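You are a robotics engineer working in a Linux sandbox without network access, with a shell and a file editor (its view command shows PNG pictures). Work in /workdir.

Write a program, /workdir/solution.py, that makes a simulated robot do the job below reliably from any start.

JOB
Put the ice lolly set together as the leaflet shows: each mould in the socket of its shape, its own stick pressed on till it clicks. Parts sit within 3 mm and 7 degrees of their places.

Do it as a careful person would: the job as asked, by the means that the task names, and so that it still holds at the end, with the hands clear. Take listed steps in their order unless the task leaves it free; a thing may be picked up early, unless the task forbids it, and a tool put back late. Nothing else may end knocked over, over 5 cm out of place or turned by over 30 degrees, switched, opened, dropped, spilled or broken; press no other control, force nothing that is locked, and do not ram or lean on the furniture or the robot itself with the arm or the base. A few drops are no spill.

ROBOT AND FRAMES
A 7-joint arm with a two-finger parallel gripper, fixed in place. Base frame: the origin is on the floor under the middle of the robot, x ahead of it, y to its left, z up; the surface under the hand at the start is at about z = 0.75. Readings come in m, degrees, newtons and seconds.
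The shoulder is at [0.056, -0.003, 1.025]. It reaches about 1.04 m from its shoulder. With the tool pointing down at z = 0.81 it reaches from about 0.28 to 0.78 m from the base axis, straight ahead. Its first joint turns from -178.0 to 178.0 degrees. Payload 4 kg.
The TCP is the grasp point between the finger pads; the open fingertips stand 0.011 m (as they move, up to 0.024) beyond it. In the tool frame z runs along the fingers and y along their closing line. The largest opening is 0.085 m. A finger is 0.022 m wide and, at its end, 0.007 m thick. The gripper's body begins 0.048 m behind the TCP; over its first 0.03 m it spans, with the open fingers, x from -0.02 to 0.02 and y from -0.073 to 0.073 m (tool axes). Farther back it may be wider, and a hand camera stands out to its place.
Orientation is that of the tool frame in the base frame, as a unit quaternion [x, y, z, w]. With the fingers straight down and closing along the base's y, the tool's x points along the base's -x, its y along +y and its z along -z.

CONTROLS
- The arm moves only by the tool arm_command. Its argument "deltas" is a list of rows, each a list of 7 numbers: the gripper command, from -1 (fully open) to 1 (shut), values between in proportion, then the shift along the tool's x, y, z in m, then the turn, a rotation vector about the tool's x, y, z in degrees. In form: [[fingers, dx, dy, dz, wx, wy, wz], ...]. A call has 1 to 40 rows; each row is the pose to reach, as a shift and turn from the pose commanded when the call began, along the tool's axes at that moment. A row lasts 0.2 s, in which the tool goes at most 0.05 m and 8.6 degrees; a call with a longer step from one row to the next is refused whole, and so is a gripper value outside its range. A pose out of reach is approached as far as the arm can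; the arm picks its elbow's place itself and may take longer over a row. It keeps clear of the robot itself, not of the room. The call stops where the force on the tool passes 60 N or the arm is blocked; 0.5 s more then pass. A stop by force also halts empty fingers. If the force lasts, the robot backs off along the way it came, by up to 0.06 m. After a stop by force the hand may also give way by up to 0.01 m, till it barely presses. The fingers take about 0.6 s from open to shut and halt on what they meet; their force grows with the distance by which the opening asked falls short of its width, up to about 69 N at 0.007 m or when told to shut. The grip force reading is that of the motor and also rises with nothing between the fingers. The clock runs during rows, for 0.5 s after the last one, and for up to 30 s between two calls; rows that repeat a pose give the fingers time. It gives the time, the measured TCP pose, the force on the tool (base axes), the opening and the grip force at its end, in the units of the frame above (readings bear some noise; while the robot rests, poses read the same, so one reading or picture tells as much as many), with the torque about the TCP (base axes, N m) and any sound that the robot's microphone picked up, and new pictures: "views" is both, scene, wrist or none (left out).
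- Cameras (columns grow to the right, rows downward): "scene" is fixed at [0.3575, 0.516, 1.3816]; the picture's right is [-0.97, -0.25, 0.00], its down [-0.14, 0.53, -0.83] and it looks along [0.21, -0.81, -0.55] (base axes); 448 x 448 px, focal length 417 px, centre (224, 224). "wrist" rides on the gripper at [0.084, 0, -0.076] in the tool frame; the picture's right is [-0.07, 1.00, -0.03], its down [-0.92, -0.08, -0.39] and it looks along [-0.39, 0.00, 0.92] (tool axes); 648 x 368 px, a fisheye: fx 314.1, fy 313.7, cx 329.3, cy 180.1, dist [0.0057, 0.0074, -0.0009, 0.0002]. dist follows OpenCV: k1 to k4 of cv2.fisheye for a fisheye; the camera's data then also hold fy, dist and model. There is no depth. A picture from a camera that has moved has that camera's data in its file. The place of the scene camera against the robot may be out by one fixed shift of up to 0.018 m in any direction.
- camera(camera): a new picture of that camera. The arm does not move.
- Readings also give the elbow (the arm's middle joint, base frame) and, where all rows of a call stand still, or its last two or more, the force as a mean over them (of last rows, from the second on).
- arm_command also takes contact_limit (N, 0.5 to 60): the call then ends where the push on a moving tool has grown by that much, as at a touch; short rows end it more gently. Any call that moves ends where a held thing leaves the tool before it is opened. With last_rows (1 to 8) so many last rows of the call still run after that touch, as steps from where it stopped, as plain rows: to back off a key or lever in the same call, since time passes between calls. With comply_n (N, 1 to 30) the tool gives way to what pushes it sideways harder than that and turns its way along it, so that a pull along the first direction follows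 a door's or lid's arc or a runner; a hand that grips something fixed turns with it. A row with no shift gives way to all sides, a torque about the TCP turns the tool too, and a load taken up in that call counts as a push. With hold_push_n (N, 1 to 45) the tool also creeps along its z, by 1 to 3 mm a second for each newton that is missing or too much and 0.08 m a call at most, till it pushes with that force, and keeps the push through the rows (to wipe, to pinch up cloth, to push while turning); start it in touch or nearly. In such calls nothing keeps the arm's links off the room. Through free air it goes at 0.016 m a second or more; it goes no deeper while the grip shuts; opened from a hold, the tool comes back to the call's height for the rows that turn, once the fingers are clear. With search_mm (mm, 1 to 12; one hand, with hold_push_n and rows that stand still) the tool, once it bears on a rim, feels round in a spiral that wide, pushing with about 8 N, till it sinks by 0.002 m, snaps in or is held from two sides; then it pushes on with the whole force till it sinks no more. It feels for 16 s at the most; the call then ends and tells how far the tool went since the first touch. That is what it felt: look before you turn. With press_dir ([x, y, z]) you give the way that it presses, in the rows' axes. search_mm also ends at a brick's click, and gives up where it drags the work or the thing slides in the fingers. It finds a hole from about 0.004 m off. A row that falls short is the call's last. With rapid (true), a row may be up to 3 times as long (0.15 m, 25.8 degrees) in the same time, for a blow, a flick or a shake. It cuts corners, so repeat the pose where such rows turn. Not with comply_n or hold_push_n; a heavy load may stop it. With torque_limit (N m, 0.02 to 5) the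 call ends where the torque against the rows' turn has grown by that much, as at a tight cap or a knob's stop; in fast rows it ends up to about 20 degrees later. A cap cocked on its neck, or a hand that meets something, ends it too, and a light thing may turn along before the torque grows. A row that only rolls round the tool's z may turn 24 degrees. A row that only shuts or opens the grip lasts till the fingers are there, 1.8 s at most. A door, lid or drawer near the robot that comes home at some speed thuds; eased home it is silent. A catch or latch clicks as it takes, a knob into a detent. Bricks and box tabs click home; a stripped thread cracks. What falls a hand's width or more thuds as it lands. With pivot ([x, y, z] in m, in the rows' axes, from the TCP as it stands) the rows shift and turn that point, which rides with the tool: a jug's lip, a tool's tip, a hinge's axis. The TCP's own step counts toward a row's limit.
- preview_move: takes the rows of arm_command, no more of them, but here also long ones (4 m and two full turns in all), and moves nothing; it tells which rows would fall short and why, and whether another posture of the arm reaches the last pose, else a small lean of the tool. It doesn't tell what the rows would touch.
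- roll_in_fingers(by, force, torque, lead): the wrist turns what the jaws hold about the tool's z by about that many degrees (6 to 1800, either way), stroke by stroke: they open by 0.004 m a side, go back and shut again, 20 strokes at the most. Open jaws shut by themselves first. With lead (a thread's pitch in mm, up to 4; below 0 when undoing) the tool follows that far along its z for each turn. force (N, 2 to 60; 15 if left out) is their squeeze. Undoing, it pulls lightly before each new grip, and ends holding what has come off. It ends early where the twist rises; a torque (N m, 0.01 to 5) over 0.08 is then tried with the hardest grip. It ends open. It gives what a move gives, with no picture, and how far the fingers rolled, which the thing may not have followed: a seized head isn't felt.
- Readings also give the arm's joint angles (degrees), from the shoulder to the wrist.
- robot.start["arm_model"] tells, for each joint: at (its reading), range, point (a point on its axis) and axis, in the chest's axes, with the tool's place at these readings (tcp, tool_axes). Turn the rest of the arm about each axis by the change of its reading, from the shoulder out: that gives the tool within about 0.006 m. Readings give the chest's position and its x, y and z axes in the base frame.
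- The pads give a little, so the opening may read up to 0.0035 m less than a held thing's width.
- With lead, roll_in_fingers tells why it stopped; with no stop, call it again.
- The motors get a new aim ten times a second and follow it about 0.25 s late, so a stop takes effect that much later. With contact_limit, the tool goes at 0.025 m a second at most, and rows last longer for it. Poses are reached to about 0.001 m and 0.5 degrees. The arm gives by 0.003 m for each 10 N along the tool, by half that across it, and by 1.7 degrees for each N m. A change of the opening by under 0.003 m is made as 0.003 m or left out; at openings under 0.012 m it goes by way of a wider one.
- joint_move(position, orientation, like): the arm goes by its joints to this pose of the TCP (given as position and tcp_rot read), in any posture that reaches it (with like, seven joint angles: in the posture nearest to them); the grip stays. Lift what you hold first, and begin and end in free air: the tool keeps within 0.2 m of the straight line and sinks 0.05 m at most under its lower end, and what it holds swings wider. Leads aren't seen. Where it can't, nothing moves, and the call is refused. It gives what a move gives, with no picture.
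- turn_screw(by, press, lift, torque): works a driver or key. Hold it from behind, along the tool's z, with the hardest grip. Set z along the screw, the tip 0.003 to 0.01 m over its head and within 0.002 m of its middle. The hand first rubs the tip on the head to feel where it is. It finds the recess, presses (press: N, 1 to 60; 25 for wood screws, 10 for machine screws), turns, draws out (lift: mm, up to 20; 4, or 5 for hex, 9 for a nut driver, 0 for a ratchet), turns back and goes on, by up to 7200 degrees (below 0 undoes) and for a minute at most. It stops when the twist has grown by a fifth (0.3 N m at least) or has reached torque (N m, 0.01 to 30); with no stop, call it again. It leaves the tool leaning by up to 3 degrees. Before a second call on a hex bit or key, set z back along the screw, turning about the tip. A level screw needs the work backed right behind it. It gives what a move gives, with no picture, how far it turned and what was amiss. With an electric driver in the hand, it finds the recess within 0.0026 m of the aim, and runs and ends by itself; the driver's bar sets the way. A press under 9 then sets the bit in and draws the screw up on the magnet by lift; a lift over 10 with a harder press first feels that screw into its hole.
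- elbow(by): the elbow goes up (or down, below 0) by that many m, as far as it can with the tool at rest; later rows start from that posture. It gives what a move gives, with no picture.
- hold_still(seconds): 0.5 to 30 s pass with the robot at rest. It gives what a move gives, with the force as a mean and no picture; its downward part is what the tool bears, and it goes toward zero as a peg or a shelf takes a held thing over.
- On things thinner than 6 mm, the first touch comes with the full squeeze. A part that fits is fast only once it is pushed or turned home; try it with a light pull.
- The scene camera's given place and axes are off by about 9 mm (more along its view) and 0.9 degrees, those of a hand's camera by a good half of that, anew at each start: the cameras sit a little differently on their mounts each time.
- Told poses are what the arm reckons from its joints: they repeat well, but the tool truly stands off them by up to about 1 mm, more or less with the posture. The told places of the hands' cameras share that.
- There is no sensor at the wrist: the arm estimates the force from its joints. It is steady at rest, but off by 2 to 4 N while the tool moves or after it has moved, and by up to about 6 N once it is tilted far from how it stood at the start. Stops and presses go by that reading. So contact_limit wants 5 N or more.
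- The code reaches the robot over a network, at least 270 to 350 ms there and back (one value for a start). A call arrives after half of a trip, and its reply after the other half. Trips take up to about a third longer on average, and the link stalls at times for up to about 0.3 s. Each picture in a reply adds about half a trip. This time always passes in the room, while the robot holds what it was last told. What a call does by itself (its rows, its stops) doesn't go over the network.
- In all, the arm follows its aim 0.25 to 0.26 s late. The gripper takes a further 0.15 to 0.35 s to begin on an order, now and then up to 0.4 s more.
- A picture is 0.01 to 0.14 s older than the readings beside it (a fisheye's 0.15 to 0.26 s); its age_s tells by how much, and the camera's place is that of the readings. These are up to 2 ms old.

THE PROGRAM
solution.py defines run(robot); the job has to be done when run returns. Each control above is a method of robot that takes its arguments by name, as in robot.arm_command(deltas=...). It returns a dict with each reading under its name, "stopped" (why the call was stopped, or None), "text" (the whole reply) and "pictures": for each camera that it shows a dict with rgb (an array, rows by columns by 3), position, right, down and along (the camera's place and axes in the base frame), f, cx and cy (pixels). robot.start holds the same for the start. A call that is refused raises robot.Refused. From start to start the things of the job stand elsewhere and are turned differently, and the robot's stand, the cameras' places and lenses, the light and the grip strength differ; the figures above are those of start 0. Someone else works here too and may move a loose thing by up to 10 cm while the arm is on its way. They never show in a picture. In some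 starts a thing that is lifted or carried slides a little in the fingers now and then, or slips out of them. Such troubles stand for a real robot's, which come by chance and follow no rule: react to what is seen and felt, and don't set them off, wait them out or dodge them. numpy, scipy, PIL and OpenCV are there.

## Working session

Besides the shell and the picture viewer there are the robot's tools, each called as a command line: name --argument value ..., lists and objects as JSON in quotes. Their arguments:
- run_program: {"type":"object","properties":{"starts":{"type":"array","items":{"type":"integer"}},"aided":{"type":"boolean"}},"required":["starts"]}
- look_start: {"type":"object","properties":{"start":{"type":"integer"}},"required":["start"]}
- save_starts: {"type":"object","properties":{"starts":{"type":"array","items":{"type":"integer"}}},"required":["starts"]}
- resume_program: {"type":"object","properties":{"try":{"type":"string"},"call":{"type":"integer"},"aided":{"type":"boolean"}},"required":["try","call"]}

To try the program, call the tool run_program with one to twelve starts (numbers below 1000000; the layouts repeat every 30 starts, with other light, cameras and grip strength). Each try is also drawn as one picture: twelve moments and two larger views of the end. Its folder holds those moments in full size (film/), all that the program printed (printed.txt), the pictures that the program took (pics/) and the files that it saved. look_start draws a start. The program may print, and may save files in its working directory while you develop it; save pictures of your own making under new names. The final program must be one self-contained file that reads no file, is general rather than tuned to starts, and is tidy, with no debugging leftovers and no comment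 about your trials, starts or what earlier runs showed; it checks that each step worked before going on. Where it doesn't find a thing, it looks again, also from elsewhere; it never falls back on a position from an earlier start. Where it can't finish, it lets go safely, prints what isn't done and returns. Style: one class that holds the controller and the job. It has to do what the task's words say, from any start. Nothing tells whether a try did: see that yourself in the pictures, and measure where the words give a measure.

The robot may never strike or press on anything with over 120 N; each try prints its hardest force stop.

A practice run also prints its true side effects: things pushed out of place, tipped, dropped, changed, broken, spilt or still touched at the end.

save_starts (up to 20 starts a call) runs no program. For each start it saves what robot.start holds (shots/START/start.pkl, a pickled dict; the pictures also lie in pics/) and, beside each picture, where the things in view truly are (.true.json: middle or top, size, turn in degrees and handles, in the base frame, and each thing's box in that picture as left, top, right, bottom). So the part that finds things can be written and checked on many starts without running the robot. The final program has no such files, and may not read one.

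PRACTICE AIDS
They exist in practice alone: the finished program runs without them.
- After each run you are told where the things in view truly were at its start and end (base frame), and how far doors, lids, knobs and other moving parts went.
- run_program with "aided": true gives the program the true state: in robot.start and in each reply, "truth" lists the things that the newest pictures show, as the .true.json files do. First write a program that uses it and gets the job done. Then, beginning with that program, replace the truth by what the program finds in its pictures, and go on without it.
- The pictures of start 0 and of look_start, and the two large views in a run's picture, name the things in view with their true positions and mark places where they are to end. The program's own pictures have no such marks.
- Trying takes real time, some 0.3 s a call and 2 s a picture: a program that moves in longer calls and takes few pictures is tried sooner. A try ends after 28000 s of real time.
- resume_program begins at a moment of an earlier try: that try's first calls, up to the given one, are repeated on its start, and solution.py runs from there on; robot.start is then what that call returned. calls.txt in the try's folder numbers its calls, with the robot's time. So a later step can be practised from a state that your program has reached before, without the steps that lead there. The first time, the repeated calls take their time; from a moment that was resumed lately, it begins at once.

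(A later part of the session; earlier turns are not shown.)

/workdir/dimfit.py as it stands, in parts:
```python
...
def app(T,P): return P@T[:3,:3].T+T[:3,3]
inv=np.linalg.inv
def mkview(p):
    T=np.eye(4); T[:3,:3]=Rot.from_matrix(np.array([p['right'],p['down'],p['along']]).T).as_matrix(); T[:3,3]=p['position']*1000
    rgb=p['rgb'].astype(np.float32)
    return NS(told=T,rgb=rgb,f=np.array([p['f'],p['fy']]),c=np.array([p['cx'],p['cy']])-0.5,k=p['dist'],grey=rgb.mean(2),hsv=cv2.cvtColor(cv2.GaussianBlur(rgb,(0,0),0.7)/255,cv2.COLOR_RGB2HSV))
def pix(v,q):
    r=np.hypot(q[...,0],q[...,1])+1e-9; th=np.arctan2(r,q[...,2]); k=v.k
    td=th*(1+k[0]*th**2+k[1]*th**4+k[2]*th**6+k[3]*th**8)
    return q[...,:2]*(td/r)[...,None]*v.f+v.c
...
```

run_program --starts '[9,12,14,27,3,5,25,28]' --aided true

```text
start 9: the program ran to its end; ended at 69 s after 24 calls; force stops 0; side effects: none; picture: runs/010_start9/film.png
truly, at the start (base frame, m): lolly stand middle [0.639, 0.099, 0.76], turned 10.0 degrees; round lolly mould middle [0.646, -0.252, 0.806], turned 71.0 degrees; square lolly mould middle [0.545, -0.222, 0.806], turned -28.0 degrees; flat lolly mould middle [0.701, -0.14, 0.806], turned 11.0 degrees; hexagon lolly mould middle [0.735, -0.208, 0.806], turned -29.0 degrees; triangle lolly mould middle [0.609, -0.159, 0.806], turned 172.0 degrees; round lolly stick middle [0.634, 0.427, 0.816], turned 82.0 degrees; square lolly stick middle [0.636, 0.327, 0.816], turned 57.0 degrees; flat lolly stick middle [0.555, 0.312, 0.811], turned -130.0 degrees; hexagon lolly stick middle [0.456, 0.36, 0.816], turned 97.0 degrees; triangle lolly stick middle [0.55, 0.428, 0.816], turned 62.0 degrees; spray bottle middle [0.39, -0.03, 0.878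], turned 22.0 degrees; stick board middle [0.562, 0.406, 0.779], turned 82.0 degrees
truly, at the end (base frame, m): lolly stand middle [0.639, 0.099, 0.76], turned 10.0 degrees; round lolly mould middle [0.646, -0.252, 0.806], turned 71.0 degrees; square lolly mould middle [0.545, -0.222, 0.806], turned -28.0 degrees; flat lolly mould middle [0.701, -0.14, 0.806], turned 11.0 degrees; hexagon lolly mould middle [0.735, -0.208, 0.806], turned -29.0 degrees; triangle lolly mould middle [0.609, -0.159, 0.806], turned 172.0 degrees; round lolly stick middle [0.634, 0.427, 0.816], turned 82.0 degrees; square lolly stick middle [0.636, 0.327, 0.816], turned 57.0 degrees; flat lolly stick middle [0.555, 0.312, 0.811], turned -130.0 degrees; hexagon lolly stick middle [0.456, 0.36, 0.816], turned 97.0 degrees; triangle lolly stick middle [0.55, 0.428, 0.816], turned 62.0 degrees; spray bottle middle [0.39, -0.03, 0.878], turned 22.0 degrees; lolly leaflet middle [0.911, 0.145, 0.875], turned -78.0 degrees; mould board middle [0.66, -0.22, 0.758], turned 122.0 degrees; stick board middle [0.562, 0.406, 0.779], turned 82.0 degrees; large lid middle [0.826, 0.435, 0.808], turned -74.0 degrees
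[22.3, 20.7, 0.0, 60.6, 0.2, 71.8, -0.1]

start 12: the program ran to its end; ended at 69 s after 23 calls; force stops 0; side effects: none; picture: runs/010_start12/film.png
truly, at the start (base frame, m): lolly stand middle [0.511, -0.097, 0.771], turned -53.0 degrees; round lolly mould middle [0.631, 0.195, 0.821], turned -26.0 degrees; square lolly mould middle [0.66, 0.085, 0.821], turned 94.0 degrees; flat lolly mould middle [0.477, 0.164, 0.821], turned -51.0 degrees; hexagon lolly mould middle [0.54, 0.253, 0.821], turned -36.0 degrees; triangle lolly mould middle [0.565, 0.109, 0.821], turned -73.0 degrees; round lolly stick middle [0.467, -0.422, 0.832], turned -140.0 degrees; square lolly stick middle [0.46, -0.329, 0.833], turned -125.0 degrees; flat lolly stick middle [0.563, -0.337, 0.833], turned -60.0 degrees; hexagon lolly stick middle [0.654, -0.375, 0.833], turned -85.0 degrees; triangle lolly stick middle [0.565, -0.447, 0.833], turned -120.0 degrees; kitchen roll middle [0.234, -0.341, 0.868], turned 35.0 degrees; stick board middle [0.537, -0.42, 0.792], turned -100.0 degrees
truly, at the end (base frame, m): lolly stand middle [0.511, -0.097, 0.771], turned -53.0 degrees; round lolly mould middle [0.631, 0.195, 0.821], turned -26.0 degrees; square lolly mould middle [0.66, 0.085, 0.821], turned 94.0 degrees; flat lolly mould middle [0.477, 0.164, 0.821], turned -51.0 degrees; hexagon lolly mould middle [0.54, 0.253, 0.821], turned -36.0 degrees; triangle lolly mould middle [0.565, 0.109, 0.821], turned -73.0 degrees; round lolly stick middle [0.467, -0.422, 0.832], turned -140.0 degrees; square lolly stick middle [0.46, -0.329, 0.833], turned -125.0 degrees; flat lolly stick middle [0.563, -0.337, 0.833], turned -60.0 degrees; hexagon lolly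 stick middle [0.654, -0.375, 0.833], turned -85.0 degrees; triangle lolly stick middle [0.565, -0.447, 0.833], turned -120.0 degrees; kitchen roll middle [0.234, -0.341, 0.868], turned 35.0 degrees; stick board middle [0.537, -0.42, 0.792], turned -100.0 degrees; mould board middle [0.593, 0.19, 0.77], turned -116.0 degrees; lolly leaflet middle [0.863, -0.143, 0.886], turned -95.0 degrees
truly, parts that move: kitchen scale tare button slides from 0 (shut) to 2 (open) mm: -0 at the start, -0 to -0 on the way, -0 at the end
[-16.6, 20.7, -0.1, 60.7, 0.1, 71.6, 0.1]
stand 0.7 None [20.2, 26.3, 55.5, 112.8, -41.3, 49.5, -49.0] [-20.  19.   0. 111.   0.  39. -78.]

start 14: the program ran to its end; ended at 69 s after 23 calls; force stops 0; side effects: none; picture: runs/010_start14/film.png
truly, at the start (base frame, m): lolly stand middle [0.626, -0.191, 0.77], turned 150.0 degrees; round lolly mould middle [0.504, -0.49, 0.819], turned -114.0 degrees; square lolly mould middle [0.563, -0.585, 0.819], turned -82.0 degrees; flat lolly mould middle [0.37, -0.563, 0.819], turned 150.0 degrees; hexagon lolly mould middle [0.403, -0.462, 0.819], turned -28.0 degrees; triangle lolly mould middle [0.467, -0.589, 0.819], turned -50.0 degrees; round lolly stick middle [0.589, 0.096, 0.83], turned -112.0 degrees; square lolly stick middle [0.614, 0.199, 0.83], turned -137.0 degrees; flat lolly stick middle [0.71, 0.171, 0.83], turned -72.0 degrees; hexagon lolly stick middle [0.787, 0.101, 0.829], turned 2.0 degrees; triangle lolly stick middle [0.69, 0.066, 0.83], turned -132.0 degrees; mould board middle [0.47, -0.506, 0.768], turned -100.0 degrees
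truly, at the end (base frame, m): lolly stand middle [0.626, -0.191, 0.77], turned 150.0 degrees; round lolly mould middle [0.504, -0.49, 0.819], turned -114.0 degrees; square lolly mould middle [0.563, -0.585, 0.819], turned -82.0 degrees; flat lolly mould middle [0.37, -0.563, 0.819], turned 150.0 degrees; hexagon lolly mould middle [0.403, -0.462, 0.819], turned -28.0 degrees; triangle lolly mould middle [0.467, -0.589, 0.819], turned -50.0 degrees; round lolly stick middle [0.589, 0.096, 0.83], turned -112.0 degrees; square lolly stick middle [0.614, 0.199, 0.83], turned -137.0 degrees; flat lolly stick middle [0.71, 0.171, 0.83], turned -72.0 degrees; hexagon lolly stick middle [0.787, 0.101, 0.829], turned 2.0 degrees; triangle lolly stick middle [0.69, 0.066, 0.83], turned -132.0 degrees; lolly leaflet middle [0.877, -0.277, 0.885], turned -103.0 degrees; stick board middle [0.668, 0.098, 0.79], turned -112.0 degrees; mould board middle [0.47, -0.506, 0.768], turned -100.0 degrees; large lid middle [0.957, 0.024, 0.818], turned -69.0 degrees; large printed tub middle [0.957, 0.024, 0.786], turned -69.0 degrees
truly, parts that move: kitchen scale tare button slides from 0 (shut) to 2 (open) mm: -0 at the start, -0 to -0 on the way, -0 at the end
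[-49.7, 20.6, -0.8, 61.0, 0.4, 71.3, 0.0]

start 27: the program ran to its end; ended at 72 s after 23 calls; force stops 0; side effects: none; picture: runs/010_start27/film.png
truly, at the start (base frame, m): lolly stand middle [0.468, -0.199, 0.763], turned -94.0 degrees; round lolly mould middle [0.641, 0.15, 0.808], turned -114.0 degrees; square lolly mould middle [0.72, 0.083, 0.808], turned -134.0 degrees; flat lolly mould middle [0.542, 0.047, 0.808], turned -16.0 degrees; hexagon lolly mould middle [0.543, 0.146, 0.808], turned 64.0 degrees; triangle lolly mould middle [0.636, 0.052, 0.808], turned -32.0 degrees; round lolly stick middle [0.595, -0.514, 0.813], turned 107.0 degrees; square lolly stick middle [0.471, -0.546, 0.818], turned 147.0 degrees; flat lolly stick middle [0.57, -0.438, 0.818], turned -57.0 degrees; hexagon lolly stick middle [0.641, -0.445, 0.813], turned -81.0 degrees; triangle lolly stick middle [0.482, -0.423, 0.818], turned -167.0 degrees; mould board middle [0.614, 0.127, 0.761], turned -82.0 degrees; kitchen scale tare button middle [0.388, 0.32, 0.765], slid to -0.0 (shut 0.0, open 0.002); large lid middle [0.912, 0.053, 0.812], turned -107.0 degrees; large printed tub middle [0.912, 0.053, 0.78], turned -107.0 degrees; lolly leaflet middle [0.857, -0.25, 0.879], turned -98.0 degrees
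truly, at the end (base frame, m): lolly stand middle [0.468, -0.199, 0.763], turned -94.0 degrees; round lolly mould middle [0.641, 0.15, 0.808], turned -114.0 degrees; square lolly mould middle [0.72, 0.083, 0.808], turned -134.0 degrees; flat lolly mould middle [0.542, 0.047, 0.808], turned -16.0 degrees; hexagon lolly mould middle [0.543, 0.146, 0.808], turned 64.0 degrees; triangle lolly mould middle [0.636, 0.052, 0.808], turned -32.0 degrees; round lolly stick middle [0.595, -0.514, 0.813], turned 107.0 degrees; square lolly stick middle [0.471, -0.546, 0.818], turned 147.0 degrees; flat lolly stick middle [0.57, -0.438, 0.818], turned -57.0 degrees; hexagon lolly stick middle [0.641, -0.445, 0.813], turned -81.0 degrees; triangle lolly stick middle [0.482, -0.423, 0.818], turned -167.0 degrees; washing-up liquid middle [0.233, -0.356, 0.842], turned 49.0 degrees; stick board middle [0.551, -0.514, 0.782], turned -97.0 degrees; mould board middle [0.614, 0.127, 0.761], turned -82.0 degrees; lolly leaflet middle [0.857, -0.25, 0.879], turned -98.0 degrees
truly, parts that move: kitchen scale tare button slides from 0 (shut) to 2 (open) mm: -0 at the start, -0 to -0 on the way, -0 at the end
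[1.4, 20.7, -0.6, 60.7, 0.0, 71.6, 0.0]
stand 0.8 None [13.2, 31.8, 68.0, 114.7, -49.8, 54.7, -40.9] [-34.  19.   0. 113.   0.  37. -78.]

start 3: the program ran to its end; ended at 71 s after 24 calls; force stops 0; side effects: none; picture: runs/010_start3/film.png
truly, at the start (base frame, m): lolly stand middle [0.519, 0.002, 0.762], turned 115.0 degrees; round lolly mould middle [0.623, -0.238, 0.806], turned 128.0 degrees; square lolly mould middle [0.704, -0.296, 0.806], turned -52.0 degrees; flat lolly mould middle [0.538, -0.346, 0.806], turned 174.0 degrees; hexagon lolly mould middle [0.53, -0.251, 0.806], turned -120.0 degrees; triangle lolly mould middle [0.627, -0.333, 0.806], turned -26.0 degrees; round lolly stick middle [0.47, 0.216, 0.811], turned 64.0 degrees; square lolly stick middle [0.455, 0.333, 0.816], turned -27.0 degrees; flat lolly stick middle [0.556, 0.33, 0.816], turned -60.0 degrees; hexagon lolly stick middle [0.621, 0.274, 0.811], turned 1.0 degrees; triangle lolly stick middle [0.559, 0.234, 0.816], turned -120.0 degrees; stick board middle [0.534, 0.258, 0.78], turned -100.0 degrees; kitchen scale middle [0.379, 0.573, 0.755], turned -124.0 degrees; kitchen scale tare button middle [0.277, 0.575, 0.765], slid to -0.0 (shut 0.0, open 0.002); spray bottle middle [0.629, 0.599, 0.881], turned 109.0 degrees; clear hopper middle [0.372, -0.05, 0.793], turned -147.0 degrees
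truly, at the end (base frame, m): lolly stand middle [0.519, 0.002, 0.762], turned 115.0 degrees; round lolly mould middle [0.623, -0.238, 0.806], turned 128.0 degrees; square lolly mould middle [0.704, -0.296, 0.806], turned -52.0 degrees; flat lolly mould middle [0.538, -0.346, 0.806], turned 174.0 degrees; hexagon lolly mould middle [0.53, -0.251, 0.806], turned -120.0 degrees; triangle lolly mould middle [0.627, -0.333, 0.806], turned -26.0 degrees; round lolly stick middle [0.47, 0.216, 0.811], turned 64.0 degrees; square lolly stick middle [0.455, 0.333, 0.816], turned -27.0 degrees; flat lolly stick middle [0.556, 0.33, 0.816], turned -60.0 degrees; hexagon lolly stick middle [0.621, 0.274, 0.811], turned 1.0 degrees; triangle lolly stick middle [0.559, 0.234, 0.816], turned -120.0 degrees; clear hopper middle [0.372, -0.05, 0.793], turned -147.0 degrees; mould board middle [0.6, -0.263, 0.761], turned -76.0 degrees; stick board middle [0.534, 0.258, 0.78], turned -100.0 degrees; lolly leaflet middle [0.869, 0.016, 0.879], turned -87.0 degrees
truly, parts that move: kitchen scale tare button slides from 0 (shut) to 2 (open) mm: -0 at the start, -0 to -0 on the way, -0 at the end
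[45.9, 20.9, 1.9, 60.3, -0.9, 72.0, 0.6]
stand 0.6 None [44.9, 25.9, 59.8, 126.2, -54.8, 30.9, 54.4] [  0.  18.   0. 125.   0.  18.   0.]
stand 0.7 None [42.9, 40.0, 79.3, 114.2, -58.3, 64.2, -32.7] [ -8.  20.   0. 113.   0.  38. -78.]

start 5: the program ran to its end; ended at 66 s after 23 calls; force stops 0; side effects: none; picture: runs/010_start5/film.png
truly, at the start (base frame, m): lolly stand middle [0.608, -0.04, 0.76], turned 88.0 degrees; round lolly mould middle [0.623, -0.328, 0.804], turned -61.0 degrees; square lolly mould middle [0.681, -0.41, 0.804], turned 114.0 degrees; flat lolly mould middle [0.529, -0.386, 0.804], turned 141.0 degrees; hexagon lolly mould middle [0.529, -0.309, 0.804], turned -110.0 degrees; triangle lolly mould middle [0.595, -0.419, 0.804], turned -46.0 degrees; round lolly stick middle [0.637, 0.254, 0.813], turned 56.0 degrees; square lolly stick middle [0.508, 0.329, 0.814], turned -111.0 degrees; flat lolly stick middle [0.614, 0.345, 0.813], turned -15.0 degrees; hexagon lolly stick middle [0.684, 0.332, 0.814], turned -71.0 degrees; triangle lolly stick middle [0.544, 0.229, 0.813], turned 37.0 degrees; kitchen roll middle [0.309, -0.287, 0.859], turned 161.0 degrees
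truly, at the end (base frame, m): lolly stand middle [0.608, -0.04, 0.76], turned 88.0 degrees; flat lolly mould middle [0.529, -0.386, 0.804], turned 141.0 degrees; hexagon lolly mould middle [0.529, -0.309, 0.804], turned -110.0 degrees; triangle lolly mould middle [0.595, -0.419, 0.804], turned -46.0 degrees; round lolly stick middle [0.637, 0.254, 0.813], turned 56.0 degrees; square lolly stick middle [0.508, 0.329, 0.814], turned -111.0 degrees; flat lolly stick middle [0.614, 0.345, 0.813], turned -15.0 degrees; hexagon lolly stick middle [0.684, 0.332, 0.814], turned -71.0 degrees; triangle lolly stick middle [0.544, 0.229, 0.813], turned 37.0 degrees; lolly leaflet middle [0.882, 0.002, 0.876], turned -87.0 degrees; mould board middle [0.593, -0.344, 0.758], turned -96.0 degrees; kitchen roll middle [0.309, -0.287, 0.859], turned 161.0 degrees; stick board middle [0.593, 0.268, 0.778], turned -86.0 degrees
[-9.9, 20.6, 1.4, 60.9, -0.6, 71.5, 0.4]

start 25: the program ran to its end; ended at 66 s after 23 calls; force stops 0; side effects: none; picture: runs/010_start25/film.png
truly, at the start (base frame, m): lolly stand middle [0.612, -0.208, 0.765], turned 165.0 degrees; round lolly mould middle [0.643, 0.13, 0.814], turned 6.0 degrees; square lolly mould middle [0.69, 0.029, 0.814], turned 104.0 degrees; flat lolly mould middle [0.501, 0.073, 0.814], turned 144.0 degrees; hexagon lolly mould middle [0.545, 0.169, 0.814], turned 153.0 degrees; triangle lolly mould middle [0.595, 0.036, 0.814], turned -56.0 degrees; round lolly stick middle [0.428, -0.469, 0.825], turned -119.0 degrees; square lolly stick middle [0.466, -0.37, 0.825], turned -144.0 degrees; flat lolly stick middle [0.558, -0.41, 0.825], turned -79.0 degrees; hexagon lolly stick middle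 [0.63, -0.474, 0.825], turned -104.0 degrees; triangle lolly stick middle [0.525, -0.511, 0.825], turned -139.0 degrees; kitchen roll middle [0.247, -0.309, 0.863], turned 55.0 degrees; stick board middle [0.508, -0.478, 0.786], turned -119.0 degrees; spray bottle middle [0.224, -0.685, 0.882], turned 90.0 degrees
truly, at the end (base frame, m): lolly stand middle [0.612, -0.208, 0.765], turned 165.0 degrees; round lolly mould middle [0.643, 0.13, 0.814], turned 6.0 degrees; square lolly mould middle [0.69, 0.029, 0.814], turned 104.0 degrees; flat lolly mould middle [0.501, 0.073, 0.814], turned 144.0 degrees; hexagon lolly mould middle [0.545, 0.169, 0.814], turned 153.0 degrees; triangle lolly mould middle [0.595, 0.036, 0.814], turned -56.0 degrees; round lolly stick middle [0.428, -0.469, 0.825], turned -119.0 degrees; square lolly stick middle [0.466, -0.37, 0.825], turned -144.0 degrees; flat lolly stick middle [0.558, -0.41, 0.825], turned -79.0 degrees; hexagon lolly stick middle [0.63, -0.474, 0.825], turned -104.0 degrees; triangle lolly stick middle [0.525, -0.511, 0.825], turned -139.0 degrees; lolly leaflet middle [0.864, -0.25, 0.88], turned -97.0 degrees; stick board middle [0.508, -0.478, 0.786], turned -119.0 degrees; kitchen roll middle [0.247, -0.309, 0.863], turned 55.0 degrees; mould board middle [0.607, 0.119, 0.764], turned -106.0 degrees; medium lid middle [0.825, -0.537, 0.801], turned -88.0 degrees
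truly, parts that move: kitchen scale tare button slides from 0 (shut) to 2 (open) mm: -0 at the start, -0 to -0 on the way, -0 at the end
[-46.4, 20.6, 1.0, 60.7, -0.7, 71.6, 0.7]

start 28: the program ran to its end; ended at 65 s after 23 calls; force stops 0; side effects: none; picture: runs/010_start28/film.png
truly, at the start (base frame, m): lolly stand middle [0.697, -0.191, 0.763], turned -167.0 degrees; round lolly mould middle [0.652, -0.514, 0.81], turned -136.0 degrees; square lolly mould middle [0.481, -0.424, 0.81], turned 116.0 degrees; flat lolly mould middle [0.667, -0.414, 0.81], turned -20.0 degrees; hexagon lolly mould middle [0.552, -0.505, 0.81], turned -46.0 degrees; triangle lolly mould middle [0.571, -0.405, 0.81], turned 140.0 degrees; round lolly stick middle [0.706, 0.192, 0.82], turned 98.0 degrees; square lolly stick middle [0.735, 0.095, 0.82], turned 73.0 degrees; flat lolly stick middle [0.641, 0.072, 0.82], turned 138.0 degrees; hexagon lolly stick middle [0.549, 0.079, 0.82], turned 113.0 degrees; triangle lolly stick middle [0.607, 0.168, 0.82], turned 78.0 degrees; spray bottle middle [0.376, -0.182, 0.881], turned 97.0 degrees
truly, at the end (base frame, m): lolly stand middle [0.697, -0.191, 0.763], turned -167.0 degrees; round lolly mould middle [0.652, -0.514, 0.81], turned -136.0 degrees; square lolly mould middle [0.481, -0.424, 0.81], turned 116.0 degrees; flat lolly mould middle [0.667, -0.414, 0.81], turned -20.0 degrees; hexagon lolly mould middle [0.552, -0.505, 0.81], turned -46.0 degrees; triangle lolly mould middle [0.571, -0.405, 0.81], turned 140.0 degrees; round lolly stick middle [0.706, 0.192, 0.82], turned 98.0 degrees; square lolly stick middle [0.735, 0.095, 0.82], turned 73.0 degrees; flat lolly stick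 middle [0.641, 0.072, 0.82], turned 138.0 degrees; hexagon lolly stick middle [0.549, 0.079, 0.82], turned 113.0 degrees; triangle lolly stick middle [0.607, 0.168, 0.82], turned 78.0 degrees; lolly leaflet middle [0.94, -0.178, 0.878], turned -94.0 degrees; spray bottle middle [0.376, -0.182, 0.881], turned 97.0 degrees; mould board middle [0.582, -0.484, 0.761], turned 90.0 degrees; stick board middle [0.64, 0.153, 0.782], turned 98.0 degrees; medium lid middle [0.966, -0.485, 0.799], turned -100.0 degrees
truly, parts that move: kitchen scale tare button slides from 0 (shut) to 2 (open) mm: -0 at the start, -0 to -0 on the way, -0 at the end
[-27.1, 20.9, 1.2, 60.3, -0.5, 72.0, 0.3]
```

```bash
cd /workdir; cat > colours.py <<'E'
import glob,pickle,numpy as np,cv2
from dimfit import mkview,pix,app,inv
for f in sorted(glob.glob('runs/0[01][780]_start*/log.pkl')):
    s,L=pickle.load(open(f,'rb')); T={}
    for r in [s]+L: T.update({t['name']:t for t in r['truth']})
    V=[mkview(r['pictures']['wrist']) for r in L[6:13]]; out=[]; meds=[]
    for v in V:
        m=np.median(v.rgb[::4,::4].reshape(-1,3)/(v.rgb[::4,::4].reshape(-1,3).mean(1,keepdims=True)+1e-3),0); meds.append(m); v.hsv=cv2.cvtColor((cv2.GaussianBlur(v.rgb,(0,0),0.7)/m/255).astype(np.float32),cv2.COLOR_RGB2HSV)
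    for n in 'round flat triangle square hexagon'.split():
      o=[]
      for k in ('mould','stick'):
        P=[]
        for v in V:
            u=pix(v,app(inv(v.told),np.array(T[f'{n} lolly {k}']['centre'])*1000+[0,0,10])).astype(int)
            if 20<u[0]<620 and 10<u[1]<220: P.append(v.hsv[u[1]-4:u[1]+5,u[0]-4:u[0]+5].reshape(-1,3))
        P=np.vstack(P); h=(P[:,0]+60)%360-60; o.append((np.median(h),np.percentile(P[:,1],15)))
      out.append('%4.0f %4.0f (%.2f %.2f)'%(o[0][0],o[1][0],o[0][1],o[1][1]))
    print(f[9:16].ljust(8),' |'.join(out),np.mean(meds,0).round(2),np.ptp(meds,axis=0).max().round(2))
E
python3 colours.py
```

```text
Traceback (most recent call last):
  File "/workdir/colours.py", line 16, in <module>
    P=np.vstack(P); h=(P[:,0]+60)%360-60; o.append((np.median(h),np.percentile(P[:,1],15)))
ValueError: need at least one array to concatenate
```

```bash
cd /workdir; sed -i 's/if 20<u\[0\]<620 and 10<u\[1\]<220:/if (20<u[0]<620 and 10<u[1]<220) or (220<u[0]<400 and 10<u[1]<355):/' colours.py; python3 colours.py
```

```text
start6/     4    7 (0.62 0.49) |  24   30 (0.96 0.68) |  47   50 (0.78 0.66) | 135  134 (0.41 0.32) | 223  225 (0.57 0.55) [0.95 0.98 1.08] 0.0
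start10    -2  -14 (0.56 0.58) |  20   15 (0.90 0.57) |  42   37 (0.77 0.63) | 127  108 (0.40 0.40) | 220  211 (0.59 0.52) [0.97 1.   1.02] 0.01
start2/    -5   -2 (0.51 0.57) |  25   23 (0.73 0.64) |  43   45 (0.67 0.58) | 119  123 (0.14 0.42) | 215  219 (0.51 0.46) [1.02 0.97 1.02] 0.03
start29     4   -0 (0.73 0.54) |  19   27 (0.34 0.71) |  46   46 (0.89 0.73) | 134  124 (0.54 0.38) | 221  219 (0.65 0.53) [0.95 0.97 1.08] 0.02
start30   -16  -14 (0.62 0.67) |  15   18 (0.60 0.68) |  35   39 (0.62 0.70) | 112  115 (0.46 0.50) | 208  212 (0.56 0.60) [0.95 0.97 1.08] 0.01
start12   -11  -12 (0.78 0.59) |  11   19 (0.54 0.66) |  35   40 (0.78 0.70) | 118  117 (0.59 0.43) | 219  212 (0.56 0.59) [0.94 0.99 1.07] 0.01
start14   -10    5 (0.59 0.52) |  22   30 (0.58 0.75) |  43   49 (0.64 0.67) | 120  131 (0.45 0.41) | 214  222 (0.48 0.53) [1.   0.96 1.04] 0.02
start25     5    2 (0.94 0.57) |  20   28 (0.89 0.77) |  47   47 (0.88 0.73) | 136  128 (0.59 0.42) | 230  220 (0.84 0.62) [0.94 1.03 1.03] 0.01
start27     0   -9 (0.87 0.61) |  20   21 (0.53 0.66) |  43   42 (0.74 0.63) | 125  117 (0.50 0.37) | 222  214 (0.51 0.58) [0.99 0.97 1.04] 0.01
start28    -9    2 (0.70 0.68) |  22   28 (0.81 0.77) |  42   48 (0.78 0.77) | 125  134 (0.70 0.54) | 214  222 (0.71 0.58) [0.89 1.   1.11] 0.0
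start3/     1  -14 (0.64 0.55) |  25   16 (0.82 0.68) |  46   38 (0.81 0.65) | 130  114 (0.55 0.44) | 223  209 (0.62 0.63) [0.95 1.   1.05] 0.01
start5/     5   -6 (0.43 0.67) |  25   24 (0.91 0.87) |  49   43 (0.58 0.65) | 134  122 (0.39 0.42) | 223  216 (0.52 0.68) [0.94 1.07 1.  ] 0.01
start9/     6   -8 (0.63 0.62) |  30   22 (0.78 0.67) |  48   44 (0.74 0.70) | 133  120 (0.37 0.46) | 222  213 (0.58 0.50) [0.92 1.04 1.05] 0.01
```

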